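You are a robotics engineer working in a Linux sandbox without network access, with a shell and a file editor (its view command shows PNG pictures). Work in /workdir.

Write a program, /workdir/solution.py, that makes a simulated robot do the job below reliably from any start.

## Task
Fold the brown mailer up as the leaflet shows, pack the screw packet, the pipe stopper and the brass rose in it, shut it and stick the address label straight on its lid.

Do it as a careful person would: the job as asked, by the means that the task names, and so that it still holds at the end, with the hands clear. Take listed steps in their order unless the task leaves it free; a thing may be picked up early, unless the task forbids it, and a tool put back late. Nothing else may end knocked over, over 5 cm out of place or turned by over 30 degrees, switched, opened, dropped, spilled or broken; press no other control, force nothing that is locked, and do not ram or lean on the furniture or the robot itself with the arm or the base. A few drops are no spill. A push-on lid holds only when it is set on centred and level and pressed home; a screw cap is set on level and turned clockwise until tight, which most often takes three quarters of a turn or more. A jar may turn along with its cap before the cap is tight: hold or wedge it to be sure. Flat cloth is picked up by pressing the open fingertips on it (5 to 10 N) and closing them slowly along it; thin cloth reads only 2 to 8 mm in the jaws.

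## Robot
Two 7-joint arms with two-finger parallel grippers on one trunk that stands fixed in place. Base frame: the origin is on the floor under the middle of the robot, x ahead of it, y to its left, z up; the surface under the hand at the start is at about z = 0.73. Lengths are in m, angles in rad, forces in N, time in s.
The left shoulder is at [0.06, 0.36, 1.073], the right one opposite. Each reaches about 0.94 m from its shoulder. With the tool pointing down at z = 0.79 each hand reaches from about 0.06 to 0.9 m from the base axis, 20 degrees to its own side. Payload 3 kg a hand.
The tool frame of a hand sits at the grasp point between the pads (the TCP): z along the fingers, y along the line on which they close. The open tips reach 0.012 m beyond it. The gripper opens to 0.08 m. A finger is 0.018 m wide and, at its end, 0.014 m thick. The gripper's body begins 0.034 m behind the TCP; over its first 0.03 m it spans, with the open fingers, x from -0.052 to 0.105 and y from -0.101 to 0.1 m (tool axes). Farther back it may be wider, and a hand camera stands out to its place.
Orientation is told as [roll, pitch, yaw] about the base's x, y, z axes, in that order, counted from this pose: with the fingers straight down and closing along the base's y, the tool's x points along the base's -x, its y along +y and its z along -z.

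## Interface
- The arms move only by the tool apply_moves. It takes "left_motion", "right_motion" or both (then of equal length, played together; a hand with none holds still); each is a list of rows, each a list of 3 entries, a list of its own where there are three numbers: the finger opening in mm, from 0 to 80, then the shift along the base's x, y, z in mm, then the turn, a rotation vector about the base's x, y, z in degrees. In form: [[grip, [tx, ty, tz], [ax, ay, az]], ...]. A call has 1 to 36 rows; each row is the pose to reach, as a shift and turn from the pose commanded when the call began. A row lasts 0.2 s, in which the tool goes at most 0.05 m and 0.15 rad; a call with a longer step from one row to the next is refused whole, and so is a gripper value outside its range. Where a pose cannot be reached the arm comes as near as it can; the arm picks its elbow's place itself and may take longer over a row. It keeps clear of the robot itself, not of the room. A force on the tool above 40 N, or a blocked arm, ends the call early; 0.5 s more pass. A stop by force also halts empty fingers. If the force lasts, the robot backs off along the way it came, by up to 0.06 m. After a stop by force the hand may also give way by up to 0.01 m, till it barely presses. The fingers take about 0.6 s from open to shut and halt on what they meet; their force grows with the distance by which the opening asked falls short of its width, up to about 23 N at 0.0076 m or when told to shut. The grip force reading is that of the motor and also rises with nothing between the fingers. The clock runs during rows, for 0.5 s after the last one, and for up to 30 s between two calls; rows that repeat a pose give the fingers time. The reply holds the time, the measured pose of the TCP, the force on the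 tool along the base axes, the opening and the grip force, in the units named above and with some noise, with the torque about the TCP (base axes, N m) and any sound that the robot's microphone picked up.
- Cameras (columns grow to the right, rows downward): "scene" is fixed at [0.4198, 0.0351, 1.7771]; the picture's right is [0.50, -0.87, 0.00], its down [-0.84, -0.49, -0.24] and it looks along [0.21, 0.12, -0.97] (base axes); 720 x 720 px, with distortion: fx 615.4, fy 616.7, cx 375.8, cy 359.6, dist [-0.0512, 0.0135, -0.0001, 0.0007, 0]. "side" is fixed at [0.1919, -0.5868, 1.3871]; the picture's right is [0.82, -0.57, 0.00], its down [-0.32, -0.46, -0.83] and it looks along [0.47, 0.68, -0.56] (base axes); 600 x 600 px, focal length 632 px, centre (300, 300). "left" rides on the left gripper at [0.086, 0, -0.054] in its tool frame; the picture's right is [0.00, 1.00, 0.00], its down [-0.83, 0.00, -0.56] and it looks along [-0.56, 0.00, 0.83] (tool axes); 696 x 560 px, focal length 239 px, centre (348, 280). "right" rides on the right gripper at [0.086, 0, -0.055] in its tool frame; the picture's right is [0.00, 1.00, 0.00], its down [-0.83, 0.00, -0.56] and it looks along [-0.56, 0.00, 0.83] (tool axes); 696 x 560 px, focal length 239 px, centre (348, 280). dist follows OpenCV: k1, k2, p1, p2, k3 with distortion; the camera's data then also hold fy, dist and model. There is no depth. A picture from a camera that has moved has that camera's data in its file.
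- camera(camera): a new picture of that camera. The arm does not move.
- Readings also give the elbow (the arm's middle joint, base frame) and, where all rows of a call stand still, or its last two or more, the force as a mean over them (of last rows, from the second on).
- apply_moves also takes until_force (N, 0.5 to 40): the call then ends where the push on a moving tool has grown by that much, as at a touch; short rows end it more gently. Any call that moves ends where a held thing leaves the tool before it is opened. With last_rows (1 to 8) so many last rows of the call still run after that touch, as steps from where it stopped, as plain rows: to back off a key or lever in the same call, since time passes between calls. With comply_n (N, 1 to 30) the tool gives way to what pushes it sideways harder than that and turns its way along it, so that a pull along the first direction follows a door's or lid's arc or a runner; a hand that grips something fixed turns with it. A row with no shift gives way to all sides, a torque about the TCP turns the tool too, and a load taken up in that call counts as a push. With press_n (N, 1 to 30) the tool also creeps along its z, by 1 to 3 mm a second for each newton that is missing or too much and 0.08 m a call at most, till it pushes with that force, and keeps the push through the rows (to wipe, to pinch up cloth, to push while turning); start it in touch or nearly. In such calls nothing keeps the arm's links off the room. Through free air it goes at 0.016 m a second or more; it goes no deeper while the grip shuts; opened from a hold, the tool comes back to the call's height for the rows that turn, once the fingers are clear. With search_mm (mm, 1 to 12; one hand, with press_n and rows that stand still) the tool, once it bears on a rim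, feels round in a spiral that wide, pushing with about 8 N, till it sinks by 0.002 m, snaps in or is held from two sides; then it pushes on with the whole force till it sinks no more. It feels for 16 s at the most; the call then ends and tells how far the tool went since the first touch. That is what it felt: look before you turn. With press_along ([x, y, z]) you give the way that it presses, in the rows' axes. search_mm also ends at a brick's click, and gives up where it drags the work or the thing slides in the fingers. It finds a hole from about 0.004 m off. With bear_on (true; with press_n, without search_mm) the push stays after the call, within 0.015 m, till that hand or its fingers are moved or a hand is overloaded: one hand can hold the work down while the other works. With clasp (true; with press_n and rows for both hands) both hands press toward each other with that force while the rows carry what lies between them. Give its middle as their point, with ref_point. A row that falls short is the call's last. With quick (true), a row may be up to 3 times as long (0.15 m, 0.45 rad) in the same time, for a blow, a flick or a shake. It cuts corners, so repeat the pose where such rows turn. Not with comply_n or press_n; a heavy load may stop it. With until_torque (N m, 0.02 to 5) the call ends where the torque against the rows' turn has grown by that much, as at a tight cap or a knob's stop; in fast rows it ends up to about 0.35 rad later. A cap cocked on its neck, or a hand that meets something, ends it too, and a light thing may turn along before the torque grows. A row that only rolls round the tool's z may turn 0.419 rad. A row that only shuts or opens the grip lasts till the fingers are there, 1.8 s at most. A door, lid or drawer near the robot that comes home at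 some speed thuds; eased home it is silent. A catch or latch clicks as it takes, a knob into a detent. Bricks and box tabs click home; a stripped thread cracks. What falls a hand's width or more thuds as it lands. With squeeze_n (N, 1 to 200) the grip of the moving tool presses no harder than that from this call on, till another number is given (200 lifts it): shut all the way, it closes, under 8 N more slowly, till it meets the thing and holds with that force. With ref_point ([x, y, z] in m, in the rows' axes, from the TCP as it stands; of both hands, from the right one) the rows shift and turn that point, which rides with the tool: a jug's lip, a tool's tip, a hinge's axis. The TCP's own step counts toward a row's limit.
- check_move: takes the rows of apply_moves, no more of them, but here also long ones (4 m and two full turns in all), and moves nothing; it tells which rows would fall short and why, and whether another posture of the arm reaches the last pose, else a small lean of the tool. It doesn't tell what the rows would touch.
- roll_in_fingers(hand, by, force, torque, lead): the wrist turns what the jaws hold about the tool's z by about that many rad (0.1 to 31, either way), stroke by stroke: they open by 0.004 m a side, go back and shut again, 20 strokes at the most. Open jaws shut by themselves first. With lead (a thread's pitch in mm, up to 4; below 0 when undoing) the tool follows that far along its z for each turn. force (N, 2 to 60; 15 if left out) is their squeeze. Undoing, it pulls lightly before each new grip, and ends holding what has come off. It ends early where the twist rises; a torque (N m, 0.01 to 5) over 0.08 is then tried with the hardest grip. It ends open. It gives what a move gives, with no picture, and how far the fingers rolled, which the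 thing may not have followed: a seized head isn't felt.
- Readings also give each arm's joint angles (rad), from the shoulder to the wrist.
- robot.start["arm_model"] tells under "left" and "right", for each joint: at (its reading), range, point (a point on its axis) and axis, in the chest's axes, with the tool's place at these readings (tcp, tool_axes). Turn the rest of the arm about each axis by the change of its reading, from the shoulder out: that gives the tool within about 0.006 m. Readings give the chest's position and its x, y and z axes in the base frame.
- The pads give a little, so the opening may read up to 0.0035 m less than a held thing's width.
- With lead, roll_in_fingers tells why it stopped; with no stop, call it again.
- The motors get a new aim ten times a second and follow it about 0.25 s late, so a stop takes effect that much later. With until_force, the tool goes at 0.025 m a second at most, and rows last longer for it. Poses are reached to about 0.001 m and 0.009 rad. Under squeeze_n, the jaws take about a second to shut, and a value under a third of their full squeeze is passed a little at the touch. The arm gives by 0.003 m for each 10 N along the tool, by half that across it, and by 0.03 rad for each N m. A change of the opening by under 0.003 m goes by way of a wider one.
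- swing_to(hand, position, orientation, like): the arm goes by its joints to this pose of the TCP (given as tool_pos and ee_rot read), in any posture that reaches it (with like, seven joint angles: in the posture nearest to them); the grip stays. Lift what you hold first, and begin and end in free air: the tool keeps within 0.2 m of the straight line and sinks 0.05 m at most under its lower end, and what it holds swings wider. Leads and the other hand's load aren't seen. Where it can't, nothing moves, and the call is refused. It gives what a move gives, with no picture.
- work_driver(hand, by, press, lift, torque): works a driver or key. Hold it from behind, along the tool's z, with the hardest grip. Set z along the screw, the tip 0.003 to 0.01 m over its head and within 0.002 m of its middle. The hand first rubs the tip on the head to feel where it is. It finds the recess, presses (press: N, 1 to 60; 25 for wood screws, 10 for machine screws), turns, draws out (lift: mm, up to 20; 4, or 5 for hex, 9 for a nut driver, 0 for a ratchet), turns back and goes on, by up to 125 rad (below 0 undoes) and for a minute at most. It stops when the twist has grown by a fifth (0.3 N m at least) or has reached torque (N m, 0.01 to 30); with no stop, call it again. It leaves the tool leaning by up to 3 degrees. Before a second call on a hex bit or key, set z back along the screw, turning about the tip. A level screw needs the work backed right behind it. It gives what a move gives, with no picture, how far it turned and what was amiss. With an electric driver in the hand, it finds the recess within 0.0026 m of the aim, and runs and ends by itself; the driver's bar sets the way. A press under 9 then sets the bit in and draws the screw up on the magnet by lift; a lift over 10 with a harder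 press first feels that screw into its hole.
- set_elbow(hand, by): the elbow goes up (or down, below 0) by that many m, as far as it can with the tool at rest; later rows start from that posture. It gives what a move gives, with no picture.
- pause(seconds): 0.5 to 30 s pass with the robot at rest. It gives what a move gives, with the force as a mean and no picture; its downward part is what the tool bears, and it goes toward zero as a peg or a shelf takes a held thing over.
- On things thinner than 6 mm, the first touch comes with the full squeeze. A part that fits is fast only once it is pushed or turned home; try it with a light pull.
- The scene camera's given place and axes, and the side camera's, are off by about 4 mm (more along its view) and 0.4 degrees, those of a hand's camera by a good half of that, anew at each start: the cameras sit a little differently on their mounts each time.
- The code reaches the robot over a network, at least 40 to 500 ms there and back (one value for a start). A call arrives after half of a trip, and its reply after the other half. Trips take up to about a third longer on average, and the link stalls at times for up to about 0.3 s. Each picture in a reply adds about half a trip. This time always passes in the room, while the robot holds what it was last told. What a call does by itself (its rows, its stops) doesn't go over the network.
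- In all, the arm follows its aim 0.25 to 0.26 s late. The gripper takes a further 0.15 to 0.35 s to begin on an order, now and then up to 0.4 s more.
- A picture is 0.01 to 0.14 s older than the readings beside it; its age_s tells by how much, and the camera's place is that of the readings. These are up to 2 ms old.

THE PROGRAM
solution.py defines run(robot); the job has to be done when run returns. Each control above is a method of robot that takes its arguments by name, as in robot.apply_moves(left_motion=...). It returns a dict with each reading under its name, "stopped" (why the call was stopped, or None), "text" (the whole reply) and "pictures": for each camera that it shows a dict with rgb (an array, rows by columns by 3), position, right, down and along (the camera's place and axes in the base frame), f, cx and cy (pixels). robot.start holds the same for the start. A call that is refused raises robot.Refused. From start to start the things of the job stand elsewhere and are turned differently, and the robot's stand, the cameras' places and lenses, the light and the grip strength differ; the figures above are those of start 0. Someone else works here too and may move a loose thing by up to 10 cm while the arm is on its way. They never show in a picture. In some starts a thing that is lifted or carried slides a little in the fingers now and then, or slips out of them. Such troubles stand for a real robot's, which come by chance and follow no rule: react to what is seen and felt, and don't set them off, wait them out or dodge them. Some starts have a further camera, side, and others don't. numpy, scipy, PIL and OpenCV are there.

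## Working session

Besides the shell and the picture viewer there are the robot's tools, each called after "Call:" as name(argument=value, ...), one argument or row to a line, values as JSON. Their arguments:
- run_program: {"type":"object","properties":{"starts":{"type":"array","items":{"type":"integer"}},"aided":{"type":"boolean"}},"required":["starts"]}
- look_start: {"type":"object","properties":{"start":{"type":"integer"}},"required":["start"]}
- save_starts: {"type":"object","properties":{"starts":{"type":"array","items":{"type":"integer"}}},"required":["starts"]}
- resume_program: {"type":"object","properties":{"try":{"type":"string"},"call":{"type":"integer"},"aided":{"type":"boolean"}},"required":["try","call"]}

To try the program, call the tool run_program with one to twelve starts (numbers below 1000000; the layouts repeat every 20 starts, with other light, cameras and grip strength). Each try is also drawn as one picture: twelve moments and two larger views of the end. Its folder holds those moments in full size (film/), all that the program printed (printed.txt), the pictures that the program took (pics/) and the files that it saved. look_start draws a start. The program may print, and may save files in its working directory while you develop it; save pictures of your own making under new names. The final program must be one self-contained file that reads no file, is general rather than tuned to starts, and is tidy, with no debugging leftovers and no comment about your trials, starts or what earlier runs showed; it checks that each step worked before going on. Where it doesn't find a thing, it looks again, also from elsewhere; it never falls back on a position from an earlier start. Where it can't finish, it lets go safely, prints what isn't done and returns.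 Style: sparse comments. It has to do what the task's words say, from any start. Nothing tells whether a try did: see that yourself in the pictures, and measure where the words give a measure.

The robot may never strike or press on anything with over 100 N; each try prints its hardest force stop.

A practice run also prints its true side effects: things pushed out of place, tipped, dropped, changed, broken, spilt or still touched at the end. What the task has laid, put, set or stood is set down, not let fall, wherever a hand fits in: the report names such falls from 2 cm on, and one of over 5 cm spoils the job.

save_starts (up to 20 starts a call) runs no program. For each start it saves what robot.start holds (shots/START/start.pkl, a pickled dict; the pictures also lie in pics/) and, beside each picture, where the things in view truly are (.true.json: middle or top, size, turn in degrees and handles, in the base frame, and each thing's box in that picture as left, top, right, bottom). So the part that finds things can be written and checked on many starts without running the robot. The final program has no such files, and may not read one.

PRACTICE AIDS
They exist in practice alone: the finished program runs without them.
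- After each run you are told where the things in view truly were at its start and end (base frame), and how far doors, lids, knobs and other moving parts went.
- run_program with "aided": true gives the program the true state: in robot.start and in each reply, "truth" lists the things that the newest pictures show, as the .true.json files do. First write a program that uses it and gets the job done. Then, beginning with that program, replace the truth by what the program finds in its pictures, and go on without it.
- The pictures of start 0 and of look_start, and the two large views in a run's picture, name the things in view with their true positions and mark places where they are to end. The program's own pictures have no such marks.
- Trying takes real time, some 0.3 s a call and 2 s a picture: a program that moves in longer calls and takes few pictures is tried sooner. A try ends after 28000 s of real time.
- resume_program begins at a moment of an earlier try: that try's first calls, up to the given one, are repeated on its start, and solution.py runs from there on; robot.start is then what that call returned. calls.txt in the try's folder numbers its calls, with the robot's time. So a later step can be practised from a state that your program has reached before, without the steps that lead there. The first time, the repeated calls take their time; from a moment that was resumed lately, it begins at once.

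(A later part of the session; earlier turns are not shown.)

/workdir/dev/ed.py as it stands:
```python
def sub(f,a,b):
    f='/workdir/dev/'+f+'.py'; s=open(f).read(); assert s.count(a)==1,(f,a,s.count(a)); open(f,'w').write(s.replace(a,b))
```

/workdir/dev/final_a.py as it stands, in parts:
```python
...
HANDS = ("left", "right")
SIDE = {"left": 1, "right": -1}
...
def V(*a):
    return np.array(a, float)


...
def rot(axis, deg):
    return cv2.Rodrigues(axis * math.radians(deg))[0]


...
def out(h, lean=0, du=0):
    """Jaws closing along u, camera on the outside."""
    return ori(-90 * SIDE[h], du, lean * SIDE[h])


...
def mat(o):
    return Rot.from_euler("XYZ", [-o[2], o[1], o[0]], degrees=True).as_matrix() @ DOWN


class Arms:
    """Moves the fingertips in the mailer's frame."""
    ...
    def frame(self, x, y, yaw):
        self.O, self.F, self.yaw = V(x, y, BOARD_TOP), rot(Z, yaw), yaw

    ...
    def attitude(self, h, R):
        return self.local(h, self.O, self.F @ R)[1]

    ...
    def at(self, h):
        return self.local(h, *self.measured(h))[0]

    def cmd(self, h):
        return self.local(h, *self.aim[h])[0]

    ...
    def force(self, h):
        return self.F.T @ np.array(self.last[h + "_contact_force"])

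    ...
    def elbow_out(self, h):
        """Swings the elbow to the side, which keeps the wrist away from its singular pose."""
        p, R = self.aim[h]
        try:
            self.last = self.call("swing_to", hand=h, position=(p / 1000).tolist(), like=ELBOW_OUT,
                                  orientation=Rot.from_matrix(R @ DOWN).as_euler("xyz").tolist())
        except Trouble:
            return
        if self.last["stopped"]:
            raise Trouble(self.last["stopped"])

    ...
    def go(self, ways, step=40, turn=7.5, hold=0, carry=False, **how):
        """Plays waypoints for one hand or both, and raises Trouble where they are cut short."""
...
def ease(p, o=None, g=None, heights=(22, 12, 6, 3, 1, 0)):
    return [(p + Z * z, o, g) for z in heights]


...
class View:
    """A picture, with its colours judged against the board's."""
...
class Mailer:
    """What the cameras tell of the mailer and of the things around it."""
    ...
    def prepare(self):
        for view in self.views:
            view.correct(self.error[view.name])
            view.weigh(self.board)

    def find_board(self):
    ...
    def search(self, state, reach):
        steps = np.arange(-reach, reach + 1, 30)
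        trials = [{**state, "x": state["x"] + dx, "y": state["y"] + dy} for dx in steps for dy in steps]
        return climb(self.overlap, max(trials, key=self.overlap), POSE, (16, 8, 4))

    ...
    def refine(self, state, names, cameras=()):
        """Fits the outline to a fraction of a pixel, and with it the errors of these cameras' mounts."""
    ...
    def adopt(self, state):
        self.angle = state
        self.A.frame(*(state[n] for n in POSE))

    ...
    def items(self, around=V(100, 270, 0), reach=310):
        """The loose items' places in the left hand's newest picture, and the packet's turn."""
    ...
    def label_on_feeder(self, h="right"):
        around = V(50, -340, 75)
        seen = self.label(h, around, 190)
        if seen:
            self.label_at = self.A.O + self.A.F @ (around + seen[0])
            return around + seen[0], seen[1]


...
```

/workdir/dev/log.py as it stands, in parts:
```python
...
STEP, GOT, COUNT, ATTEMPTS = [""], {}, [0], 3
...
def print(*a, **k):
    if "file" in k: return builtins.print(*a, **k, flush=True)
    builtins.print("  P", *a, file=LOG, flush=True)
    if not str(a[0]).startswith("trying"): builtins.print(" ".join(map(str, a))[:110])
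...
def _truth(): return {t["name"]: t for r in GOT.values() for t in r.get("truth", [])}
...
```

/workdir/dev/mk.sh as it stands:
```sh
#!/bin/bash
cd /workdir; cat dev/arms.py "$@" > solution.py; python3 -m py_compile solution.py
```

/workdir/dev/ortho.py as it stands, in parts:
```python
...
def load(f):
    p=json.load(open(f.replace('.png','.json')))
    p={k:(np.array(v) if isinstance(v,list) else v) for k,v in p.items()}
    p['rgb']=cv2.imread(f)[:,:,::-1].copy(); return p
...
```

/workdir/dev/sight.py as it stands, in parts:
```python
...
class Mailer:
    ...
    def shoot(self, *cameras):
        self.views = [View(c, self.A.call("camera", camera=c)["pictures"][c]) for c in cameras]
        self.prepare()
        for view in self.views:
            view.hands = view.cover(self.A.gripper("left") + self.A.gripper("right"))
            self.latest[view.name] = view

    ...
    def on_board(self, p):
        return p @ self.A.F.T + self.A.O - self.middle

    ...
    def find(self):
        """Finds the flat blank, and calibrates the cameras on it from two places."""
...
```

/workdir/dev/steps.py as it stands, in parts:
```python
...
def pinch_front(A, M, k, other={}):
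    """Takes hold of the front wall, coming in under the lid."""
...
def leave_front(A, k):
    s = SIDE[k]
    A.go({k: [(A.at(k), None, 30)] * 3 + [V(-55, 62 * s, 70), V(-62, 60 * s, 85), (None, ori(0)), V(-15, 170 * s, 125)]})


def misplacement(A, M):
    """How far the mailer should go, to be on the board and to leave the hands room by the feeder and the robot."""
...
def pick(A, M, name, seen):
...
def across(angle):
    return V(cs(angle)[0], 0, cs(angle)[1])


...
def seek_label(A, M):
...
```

View /tmp/a.png

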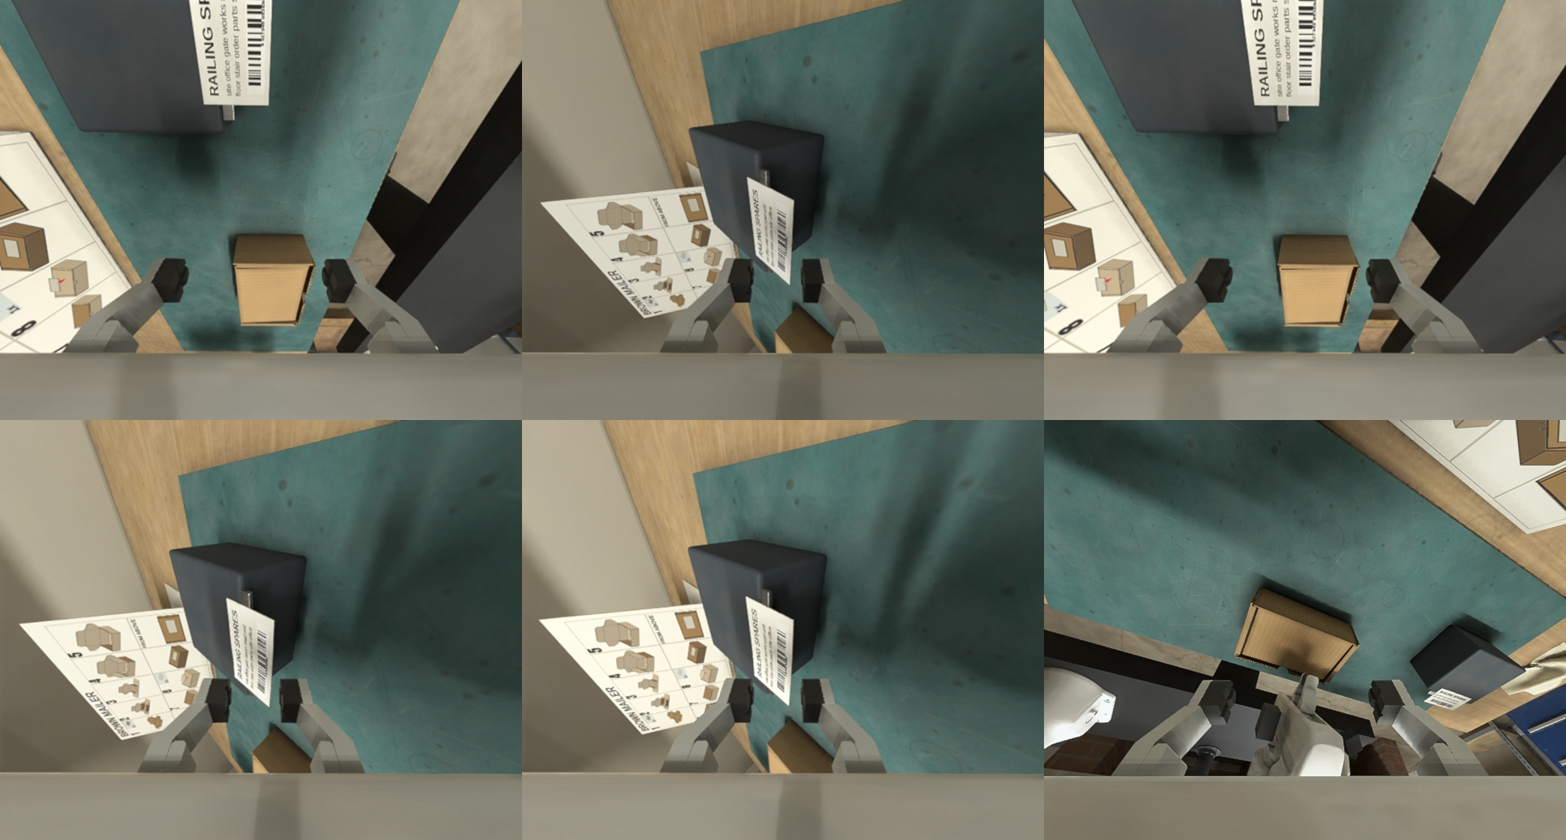

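```bash
cd /workdir; export OMP_NUM_THREADS=1; cat runs/092_start171/pics/349_right.json; cat > dev/t_trace.py <<'E'
import sys, glob, json, numpy as np, cv2
sys.path.insert(0,'/workdir')
import importlib.util
spec=importlib.util.spec_from_file_location('S','/workdir/dev/final_a.py'); S=importlib.util.module_from_spec(spec); spec.loader.exec_module(S)
run=sys.argv[1]; at=np.array(list(map(float,sys.argv[2:4]))+[817.])
tiles=[]
for f in sorted(glob.glob(f'runs/{run}/pics/*_right.png')):
    j=json.load(open(f[:-3]+'json')); im=cv2.imread(f)
    C=np.array(j['position'])*1000; R=np.array([j['right'],j['down'],j['along']])
    x,y=np.meshgrid(np.arange(100,-100,-1.),np.arange(130,-70,-1.))
    P=np.dstack([y,x,0*x])+at; q=(P-C)@R.T; uv=q[...,:2]/np.maximum(q[...,2:],5)*j['f']+(j['cx'],j['cy'])
    t=cv2.remap(im,np.float32(uv),None,cv2.INTER_LINEAR)
    cv2.rectangle(t,(60,108),(140,152),(0,0,255),1); cv2.putText(t,f.split('/')[-1][:3],(3,15),0,.5,(0,255,255),1); tiles.append(t)
while len(tiles)%7: tiles.append(tiles[0]*0)
cv2.imwrite('/tmp/a.png',np.vstack([np.hstack(tiles[i:i+7]) for i in range(0,len(tiles),7)]))
E
python3 dev/t_trace.py 092_start171 496 -386
```

```text
{"position": [0.4821, -0.3565, 0.9585], "right": [-0.9999, -0.0151, 0.0035], "down": [-0.0106, 0.8261, 0.5636], "along": [-0.0114, 0.5635, -0.826], "f": 238.7, "cx": 348.0, "cy": 280.0, "age_s": 0.031}
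```

View /tmp/a.png

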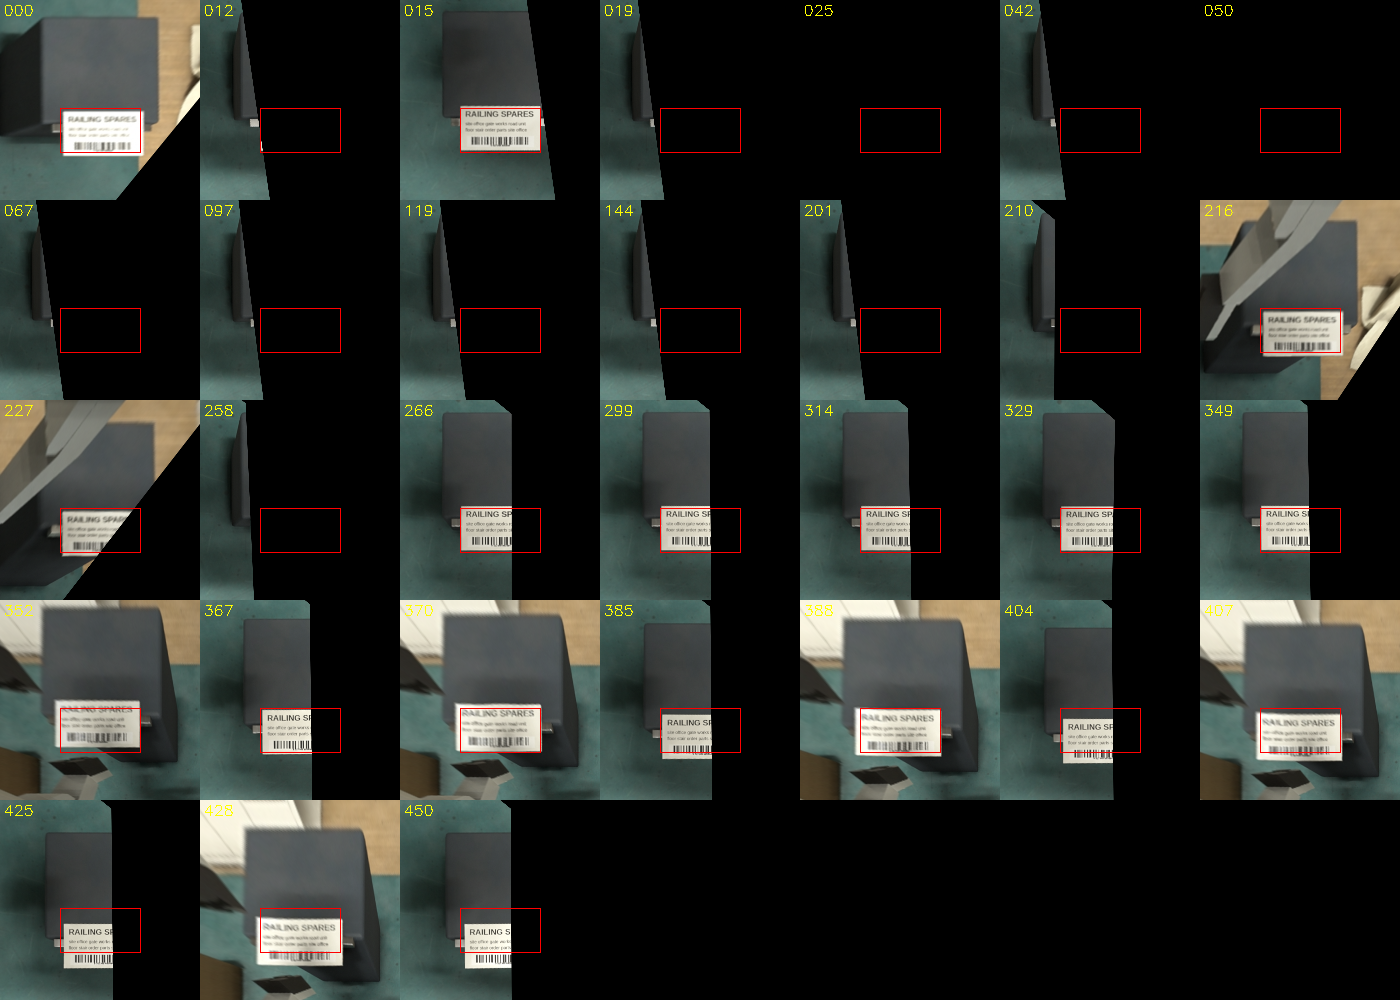

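```bash
cd /workdir; export OMP_NUM_THREADS=1; ls runs/092_start171/pics | head -20; cat runs/092_start171/pics/000_scene.json; cat > dev/t_pics.py <<'E'
import sys, glob, json, numpy as np, cv2, types
import importlib.util
def load(path):
    spec=importlib.util.spec_from_file_location('S',path); S=importlib.util.module_from_spec(spec); spec.loader.exec_module(S); return S
def pic(run,n):
    j=json.load(open(f'runs/{run}/pics/{n}.json')); j['rgb']=cv2.imread(f'runs/{run}/pics/{n}.png')[...,::-1].copy(); return j
def setup(S,run):
    A=S.Arms.__new__(S.Arms); A.frame(0,0,0); M=S.Mailer(A)
    names=sorted(f.split('/')[-1][:-4] for f in glob.glob(f'runs/{run}/pics/*.png') if 'side' not in f)
    first=M.views=[S.View(n[4:],pic(run,n)) for n in names[:3]]
    M.find_board(); M.adopt(M.search({**M.angle,'x':M.middle[0],'y':M.middle[1]},210))
    M.views=[S.View(n[4:],pic(run,n)) for n in names[3:6]]+first
    M.find_board(); M.adopt(M.search({**M.angle,'x':M.middle[0],'y':M.middle[1]},210))
    M.adopt(M.refine(M.angle,S.POSE,S.CAMERAS)); M.find_board()
    def show(*ns):
        M.views=[S.View(n[4:],pic(run,n)) for n in ns]; M.prepare()
        for v in M.views: v.hands=np.zeros(v.light.shape,np.uint8); M.latest[v.name]=v
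    return A,M,show
if __name__=='__main__':
    S=load('dev/final_a.py'); run='092_start171'
    A,M,show=setup(S,run); print(A.O,A.yaw,{c:np.round(e,2) for c,e in M.error.items()})
    A.frame(459,-74,0)
    for n in ('015','216','349','352','367','370','425','428','450'):
        show(n+'_right'); r=M.label_on_feeder(); print(n, r and (M.label_at.round(1), r[1]))
E
python3 dev/t_pics.py; grep -h "^  label" runs/091_start1*/moves.txt | head -60
```

```text
000_left.json
000_left.png
000_right.json
000_right.png
000_scene.json
000_scene.png
000_side.json
000_side.png
011_left.json
011_left.png
012_right.json
012_right.png
013_scene.json
013_scene.png
015_right.json
015_right.png
018_left.json
018_left.png
019_right.json
019_right.png
{"position": [0.2435, -0.0769, 1.7615], "right": [0.0833, -0.9965, 0.0], "down": [-0.962, -0.0804, -0.2608], "along": [0.2599, 0.0217, -0.9654], "f": 592.6, "cx": 375.8, "cy": 359.6, "fy": 593.8, "dist": [-0.0512, 0.0135, -0.0001, 0.0007, 0], "model": "radial", "age_s": 0.051}[441.70991182 -20.44448368 742.        ] 7.570211252323456 {'left': array([ 1.97, -2.04, -0.86,  0.3 ,  0.1 , -0.1 ]), 'right': array([ 3.59, -0.07, -0.68,  0.08, -0.07,  0.2 ]), 'scene': array([0.16, 0.8 , 1.15, 0.01, 0.15, 0.07])}
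015 (array([ 495., -387.,  817.]), 0)
216 (array([ 495., -386.,  817.]), 1.0)
349 (array([ 495. , -386.5,  817. ]), 0.25)
352 (array([ 496.5, -387.5,  817. ]), -1.0)
367 (array([ 491., -388.,  817.]), 0.25)
370 (array([ 492. , -388.5,  817. ]), 0.25)
425 (array([ 477., -389.,  817.]), 1.0)
428 (array([ 478., -390.,  817.]), 0.0)
450 (array([ 477., -390.,  817.]), 0.25)
  label ([15.5, 24.0], -2.5) ([17, 23, 0], -2, 0)
  label ([17.0, 22.5], -2.25) ([17, 23, 0], -2, 0)
  label ([-3.0, 0.5], 2.75) ([2, 1, 7], 2, 11)
  label ([1.5, 1.0], -0.5) ([2, 1, 0], 0, 3)
  label ([1.5, 1.0], -0.5) ([2, 1, 0], 0, 3)
  label ([1.5, 1.0], -0.5) ([2, 1, 0], 0, 3)
  label ([-28.0, 25.0], -0.5) ([-28, 24, 0], -1, 0)
  label ([-27.0, 24.0], -1.25) ([-28, 24, 0], -1, 0)
  label ([-1.0, -1.0], 0.0) ([-1, 1, 1], 0, 46)
  label ([-2.0, -1.0], -0.25) ([-2, 1, 0], 0, 3)
  label ([-2.0, -1.0], -0.25) ([-2, 1, 0], 0, 3)
  label ([-2.0, -1.0], -0.25) ([-2, 1, 0], 0, 3)
  label ([-18.0, 26.0], -0.5) ([-18, 26, 0], -1, 0)
  label ([-17.5, 25.5], 0.0) ([-18, 26, 0], -1, 0)
  label ([0.0, -0.5], 0.0) ([-1, -1, 0], -1, 46)
  label ([-2.0, 0.0], 0.25) ([-2, 0, 0], -1, 3)
  label ([-2.0, 0.0], 0.25) ([-2, 0, 0], -1, 3)
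  label ([-2.0, 0.0], 0.25) ([-2, 0, 0], -1, 3)
  label None ([-30, 20, 0], -3, 0)
  label ([-29.0, 19.5], -2.25) ([-30, 20, 0], -3, 0)
  label ([-27.0, 19.5], -3.5) ([-30, 20, 0], -3, 0)
  label ([0.0, -1.0], -0.5) ([-1, -1, 3], -1, 31)
  label ([-2.0, 1.0], -0.5) ([-4, 1, 0], -1, 3)
  label ([-2.0, 1.0], -0.5) ([-4, 1, 0], -1, 3)
  label ([-2.0, 1.0], -0.5) ([-4, 1, 0], -1, 3)
  label ([-16.0, 30.0], 1.0) ([-16, 29, 0], 0, 0)
  label ([-14.0, 29.0], 0.75) ([-16, 29, 0], 0, 0)
  label ([1.0, 0.0], 1.25) ([2, 0, 4], 1, 20)
  label ([-2.5, 0.0], 0.25) ([-3, 0, 0], 1, 3)
  label ([-2.5, 0.0], 0.25) ([-3, 0, 0], 1, 3)
  label ([-2.5, 0.0], 0.25) ([-3, 0, 0], 1, 3)
  label None ([-46, -29, 0], -8, 0)
  label ([-46.5, -29.0], -6.75) ([-46, -29, 0], -8, 0)
  label ([-25.5, 24.0], -0.5) ([-25, 23, 0], -2, 0)
  label ([-25.0, 22.0], -1.5) ([-25, 23, 0], -2, 0)
  label ([0.5, -1.0], 0.5) ([0, 0, 2], 1, 33)
  label ([-3.5, -2.0], 0.25) ([-3, 0, 0], 0, 3)
  label ([-3.5, -2.0], 0.25) ([-3, 0, 0], 0, 3)
  label ([-3.5, -2.0], 0.25) ([-3, 0, 0], 0, 3)
  label ([-19.0, 23.0], -2.25) ([-18, 23, 0], -2, 0)
  label ([-18.0, 23.0], -1.25) ([-18, 23, 0], -2, 0)
  label ([-3.0, 1.0], -1.5) ([-2, 1, 1], 1, 46)
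  label ([-3.0, -3.0], 0.0) ([-3, 0, 0], 1, 3)
  label ([-3.0, -3.0], 0.0) ([-3, 0, 0], 1, 3)
  label ([-3.0, -3.0], 0.0) ([-3, 0, 0], 1, 3)
  label ([1.0, 26.0], -0.75) ([2, 26, 0], 0, 0)
  label ([2.0, 26.0], -0.5) ([2, 26, 0], 0, 0)
  label ([-3.5, 0.0], 2.75) ([2, 0, 7], 2, 10)
  label ([2.0, 1.0], -1.0) ([2, -1, 0], -1, 3)
  label ([2.0, 1.0], -1.0) ([2, -1, 0], -1, 3)
  label ([2.0, 1.0], -1.0) ([2, -1, 0], -1, 3)
  label ([23.0, 25.0], 0.25) ([22, 25, 0], 0, 0)
  label ([24.5, 25.0], 0.0) ([22, 25, 0], 0, 0)
  label ([1.0, 1.0], 0.25) ([-1, 1, 0], 0, 46)
  label ([-2.0, 0.0], -1.5) ([-3, 0, 0], -1, 3)
  label ([-2.0, 0.0], -1.5) ([-3, 0, 0], -1, 3)
  label ([-2.0, 0.0], -1.5) ([-3, 0, 0], -1, 3)
  label None ([-26, 23, 0], -2, 0)
  label ([-26.0, 22.0], -2.5) ([-26, 23, 0], -2, 0)
  label ([-25.0, 22.5], -1.25) ([-26, 23, 0], -2, 0)
```

```bash
cd /workdir; python3 -c "
from PIL import Image
L=[('092_start171','352_right'),('092_start171','370_right'),('092_start171','428_right')]
import glob
for r in ('092_start163','092_start168','092_start170'):
    import json
    for f in sorted(glob.glob('runs/%s/pics/*_right.json'%r)):
        j=json.load(open(f))
        if j['along'][0]>0.45 and j['position'][2]<0.92 and int(f.split('/')[-1][:3])>300: L.append((r,f.split('/')[-1][:-5])); break
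print(L)
W=Image.new('RGB',(520*3,560*2))
for i,(r,n) in enumerate(L): W.paste(Image.open('runs/%s/pics/%s.png'%(r,n)).crop((255,200,435,394)).resize((520,560),Image.LANCZOS),(520*(i%3),560*(i//3)))
W.save('/tmp/a.png')"; cat dev/x_pinch.py; grep -h "does not come off" runs/*/moves.txt runs/*/printed.txt | sort | uniq -c;  grep -l "does not come off" runs/*/moves.txt runs/*/printed.txt
```

```text
[('092_start171', '352_right'), ('092_start171', '370_right'), ('092_start171', '428_right'), ('092_start163', '364_right'), ('092_start168', '353_right'), ('092_start170', '366_right')]

VAR = {(585,-14):(35,8),(388,-40):(45,15),(538,-140):(35,15),(435,-121):(45,15),(538,-40):(35,22),(491,-40):(45,8),(488,60):(45,22),(438,-40):(45,22),(488,10):(35,15),(443,-21):(45,8),(388,10):(45,22),(588,-90):(45,15)}
def run(robot):
    global LEAN, LIFT
    A = Arms(robot); M = Mailer(A); M.find(); STEP[0] = "stick"
    LEAN, LIFT = VAR[min(VAR, key=lambda k: np.hypot(*(A.O[:2] - k)))]
    found = seek_label(A, M)
    h = "right" if A.stretch("right", found[0]) > 410 else "left"
    k, s = OTHER[h], -SIDE[h]
    if A.O[0] < 450: A.shift(X * (450 - A.O[0])); found = found[0] - X * (450 - 388 if h == "left" else 0), found[1]; found = (A.F.T @ (M.label_at - A.O), found[1])
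    if h == "left":
        A.go({k: [V(60, -260, 190), V(130, -510, 200)]})
    try:
        take_label(A, M, h, found)
        grip, R = LABEL_PLACE - Y * 6 * s, mat(out(h, 0, -45))
        over = grip + V(-3, 0, 40)
        A.go({h: [(over + Z * 25, out(h, 0, -45)), over]}, step=20)
        A.go({k: [(V(60, 190 * s, 215), None, 80), (V(105, 35 * s, 215), ori(-155 * s))]}, hold=1)
        M.shoot(h, k)
        around = A.at(h) + R[:, 2] * 13 + Y * 6 * s
        seen = M.label(k, around, 35, 45); t = _truth()["address label"]
        print(h[0], LEAN, LIFT, "w%.0f" % A.width(h), seen and (np.round(seen[0][:2], 1).tolist(), float(seen[1])), "T", np.round(A.F.T @ (np.array(t["centre"]) * 1000 - A.O) - around).tolist(), round(t["yaw"] + 90 - A.yaw), t["tilt"], round(1000 * np.diff(t.get("foot_top_z", [0, 0]))[0]))
    except Trouble as e:
        print(LEAN, LIFT, e)
      4 trying again: the label does not come off
runs/092_start171/printed.txt
```

View /tmp/a.png

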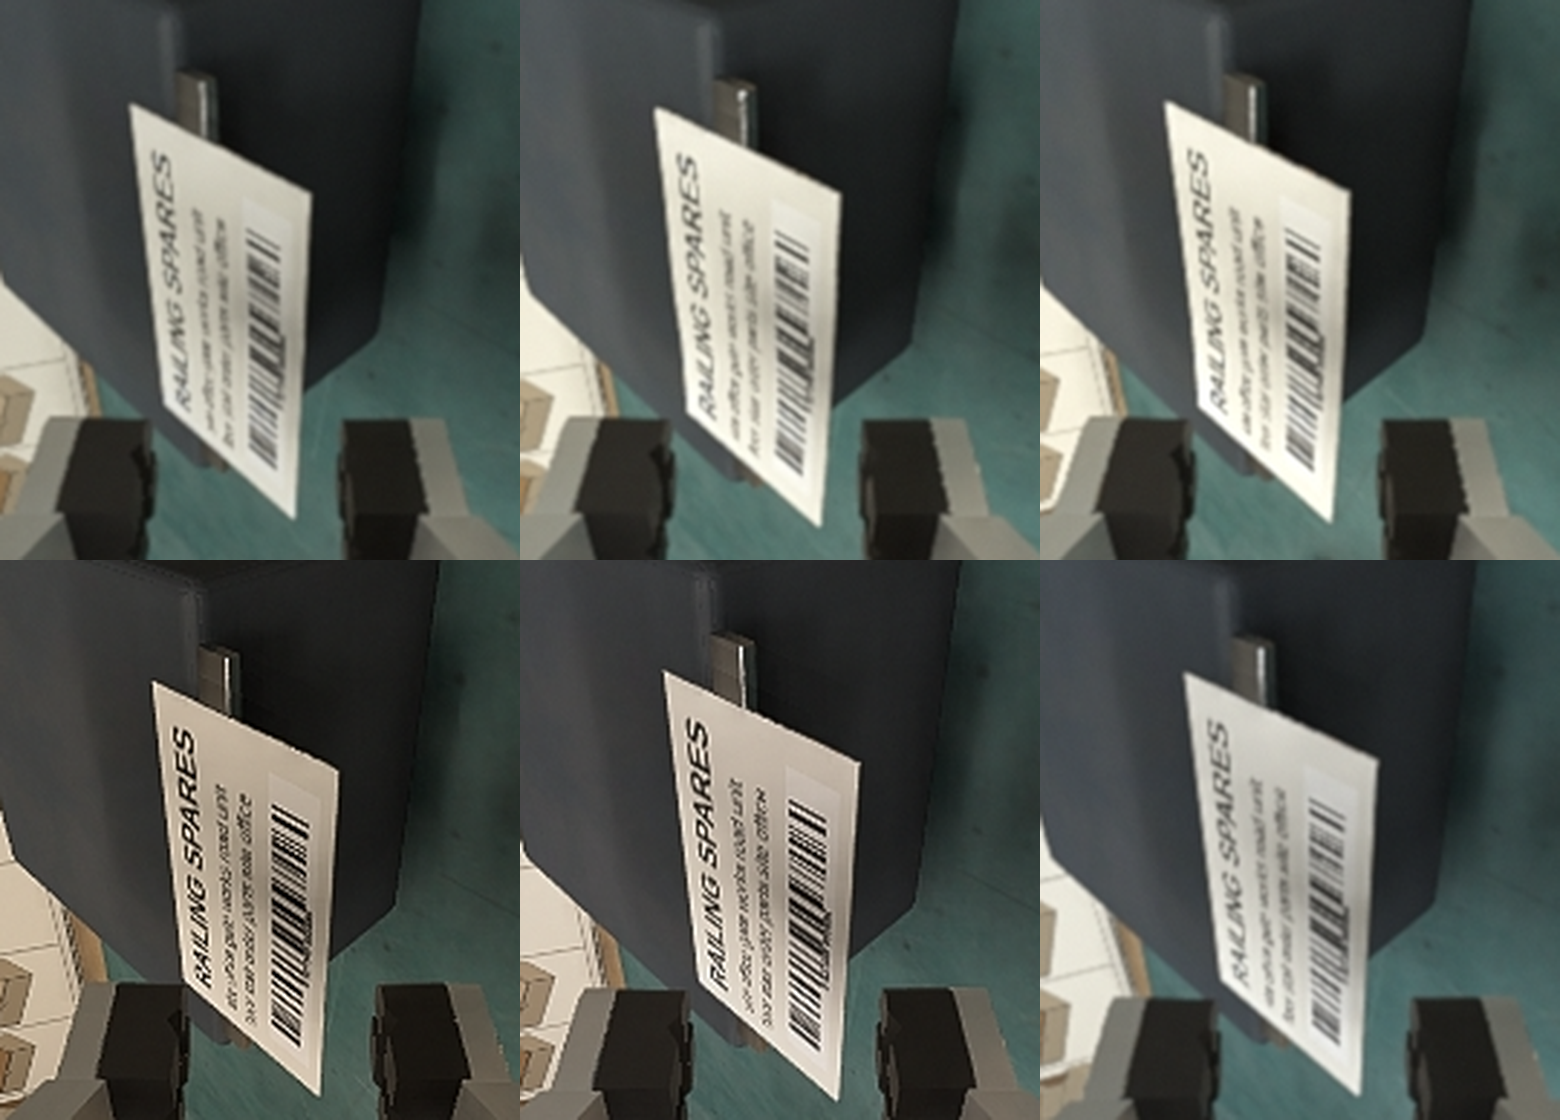

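```bash
cd /workdir; ls runs/092_start161/pics/*_left.png | tail -22 | tr '\n' ' '; python3 -c "
from PIL import Image, ImageDraw
import glob
L=sorted(glob.glob('runs/092_start161/pics/*_left.png'))[-14:-2]
W=Image.new('RGB',(400*4,322*3))
for i,f in enumerate(L):
    m=Image.open(f).resize((400,322)); ImageDraw.Draw(m).text((5,300),f[-12:],fill=(255,255,0)); W.paste(m,(400*(i%4),322*(i//4)))
W.save('/tmp/a.png')"; sed -n 222,262p runs/092_start161/calls.txt | tr '\n' ';'
```

```text
runs/092_start161/pics/141_left.png runs/092_start161/pics/147_left.png runs/092_start161/pics/161_left.png runs/092_start161/pics/203_left.png runs/092_start161/pics/212_left.png runs/092_start161/pics/262_left.png runs/092_start161/pics/270_left.png runs/092_start161/pics/274_left.png runs/092_start161/pics/276_left.png runs/092_start161/pics/283_left.png runs/092_start161/pics/285_left.png runs/092_start161/pics/298_left.png runs/092_start161/pics/302_left.png runs/092_start161/pics/311_left.png runs/092_start161/pics/315_left.png runs/092_start161/pics/324_left.png runs/092_start161/pics/328_left.png runs/092_start161/pics/330_left.png runs/092_start161/pics/340_left.png runs/092_start161/pics/344_left.png runs/092_start161/pics/346_left.png runs/092_start161/pics/356_left.png 222 561.4 s camera;223 561.5 s camera;224 572.9 s apply_moves;225 575.1 s apply_moves;226 577.6 s apply_moves;227 583.5 s apply_moves;228 587.7 s apply_moves;229 587.7 s camera;230 587.9 s camera;231 588.0 s camera;232 592.0 s apply_moves;233 592.1 s camera;234 595.0 s apply_moves;235 595.0 s camera;236 597.2 s apply_moves;237 598.7 s apply_moves;238 601.7 s apply_moves;239 605.6 s apply_moves;240 609.2 s apply_moves;241 611.6 s apply_moves;242 611.6 s camera;243 615.4 s apply_moves;244 615.5 s camera;245 617.6 s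 apply_moves;246 619.5 s apply_moves;247 621.9 s apply_moves;248 624.8 s apply_moves;249 626.5 s apply_moves;250 628.3 s apply_moves;251 631.4 s apply_moves;252 633.2 s apply_moves;253 634.4 s apply_moves;254 635.1 s apply_moves;255 636.5 s apply_moves;256 636.5 s camera;257 636.6 s camera;258 636.8 s camera;259 638.7 s apply_moves;260 638.7 s camera;261 642.2 s apply_moves;262 643.9 s apply_moves;
```

View /tmp/a.png

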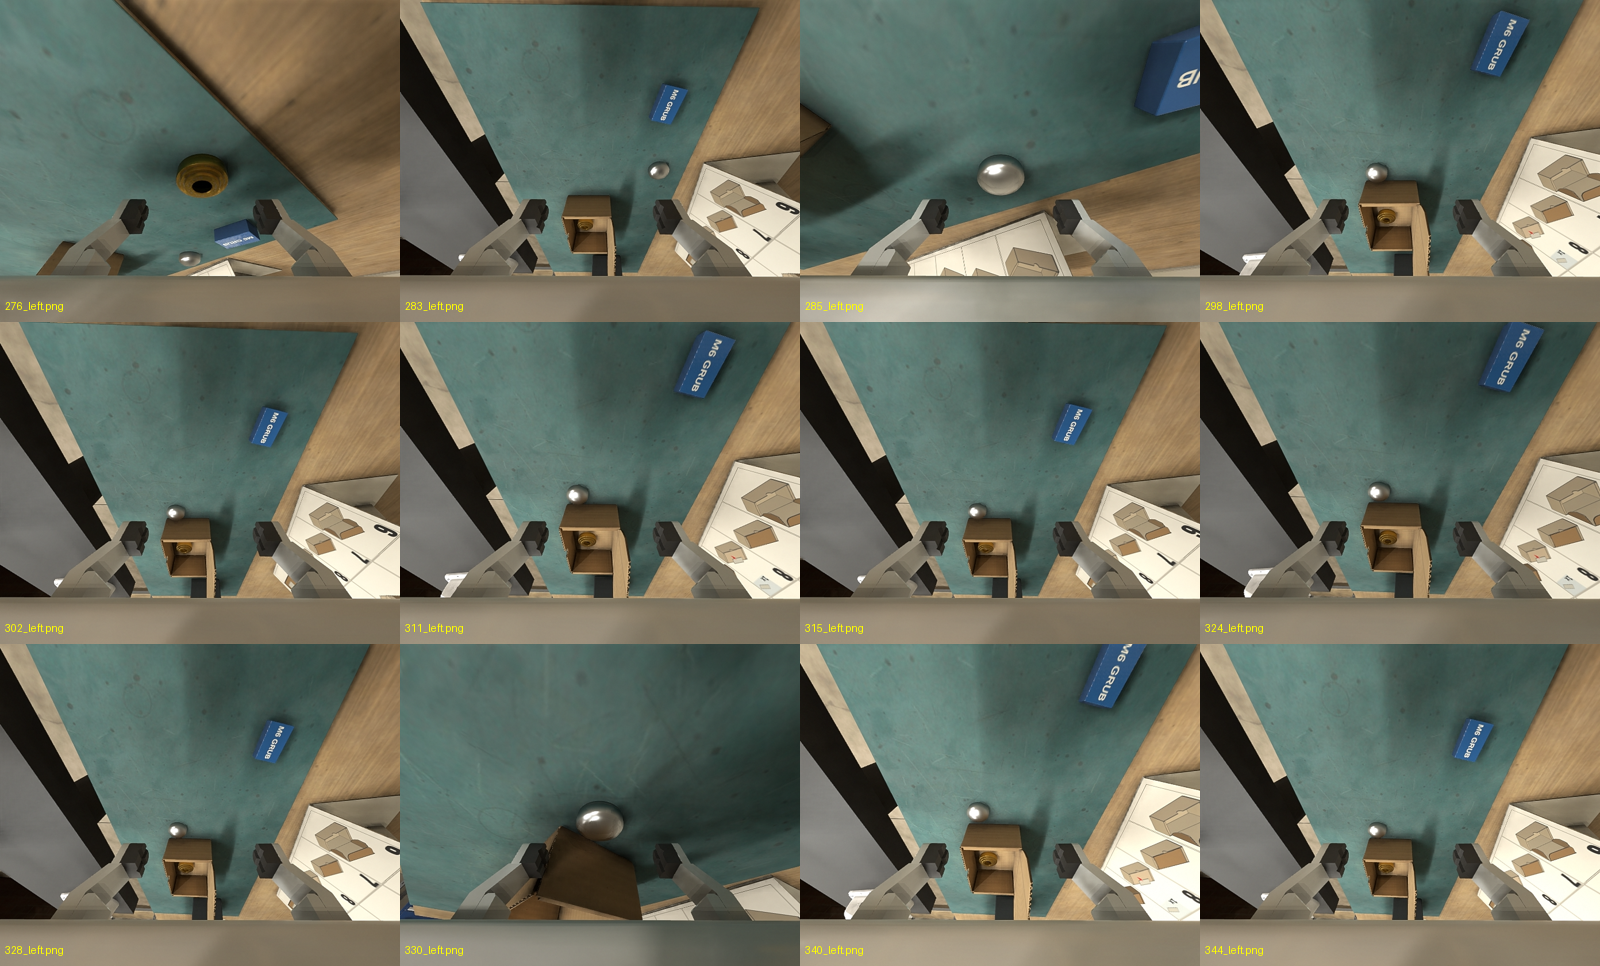

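```bash
cd /workdir/dev; python3 - <<'E'
from ed import sub
sub('steps','''def reposition(A, M):
    k, move = "left", misplacement(A, M)
    pinch_front(A, M, k)''','''def drag(A, M, move):
    k = "left"
    pinch_front(A, M, k)''')
sub('steps','''    leave_front(A, k)


def crease_tuck''','''    leave_front(A, k)


def reposition(A, M):
    drag(A, M, misplacement(A, M))


def crease_tuck''')
sub('steps','''    gaps = [outside(body, V(-62, -130, 0), V(58, 130, 0)), outside(M.on_board(body), V(240, -230, 0), V(900, 230, 0))]
''','''    gaps = [outside(body, V(-62, -100, 0), V(58, 100, 0)), outside(body, V(33, -130, 0), V(58, 130, 0)),
            outside(M.on_board(body), V(240, -230, 0), V(900, 230, 0))]
''')
sub('steps','''    lean, width = pick(A, M, name, seen)
''','''    to_box = np.clip(seen[name][0], (-53, -90, 0), (53, 90, 0)) - seen[name][0]
    gap = max(np.linalg.norm(to_box), 1)
    if gap < 70:
        return drag(A, M, A.F @ to_box * (88 / gap - 1))
    lean, width = pick(A, M, name, seen)
''')
sub('steps','''    for h in HANDS:
        wing = {h + " lid wing": 90}''','''    steps.append(in_place)
    for h in HANDS:
        wing = {h + " lid wing": 90}''')
E
cat > x_peel.py <<'E'

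def take_label(A, M, h, found):
    def on_pad(du, dz, g):
        return found[0] + T @ (V(du - 22, 6 * SIDE[h], dz) + across(-45) * 9 + across(45) * g / 2), o, g
    T = rot(Z, found[1])
    o = A.attitude(h, T @ mat(out(h, 0, -45)))
    above = on_pad(-4, 58, 28)[0], o + V(0, 20, 0), 28
    A.go({h: [above, on_pad(-20, 16, 28)]}, hold=1)
    M.shoot(h)
    before, found = found[0], M.label_on_feeder(h)
    found = (found[0] + before) / 2, 0
    A.go({h: [on_pad(-9, 2, 28), on_pad(-4, -3, 28)]}, hold=1)
    A.go({h: [on_pad(-1, -1, 24), on_pad(0, 2, 20), on_pad(0.7, 4, 16), on_pad(2, 8, 8)]}, step=3, hold=2)
    A.go({h: (None, None, 0)}, hold=2, squeeze_n=5)
    fs = []
    F = lambda: fs.append(np.round(A.force(h)[[0, 2]]).astype(int).tolist())
    for _ in range(2):
        A.go({h: A.cmd(h) + Z * 7}, step=7, hold=2); F()
    edge = found[0] + T @ V(20, 6 * SIDE[h], 0)
    for a, r in ((50, 32), (90, 32), (120, 32), (130, 37), (130, 42), (130, 47), (130, 55)):
        A.go({h: edge + T @ across(180 - a) * r}, step=6, hold=2); F()
        if np.linalg.norm(A.force(h)) > 9: break
    print(str(fs).replace(" ", ""))
    M.shoot(h); t = _truth()["address label"]
    print(np.round(A.F.T @ (np.array(t["centre"]) * 1000 - A.O) - A.at(h)).tolist(), round(t["yaw"] + 90 - A.yaw), t["tilt"], t["centre"])

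def run(robot):
    A = Arms(robot); M = Mailer(A); M.find(); STEP[0] = "stick"
    found = seek_label(A, M); h = "right"
    if abs(A.yaw) < 3:
        push = 3 if A.O[0] < 500 else 8
        p = found[0] + V(24, -6, 0)
        A.go({h: ease(p + Z * 1.5, out(h), 0, (60, 22, 12, 6, 3, 1, 0))}, hold=1)
        A.go({h: [A.cmd(h)] * 8}, press_n=push)
        print("pressed", push, A.force(h).round(), A.at(h).round(1))
        A.go({h: [A.cmd(h) + Z * 60, (V(20, -280, 180), None, 80)]}, hold=1); M.shoot(h); found = M.label_on_feeder()
    take_label(A, M, h, found)
E
cd ..; bash dev/mk.sh dev/sight.py dev/steps.py dev/log.py dev/x_peel.py
```

```text
(no output)
```

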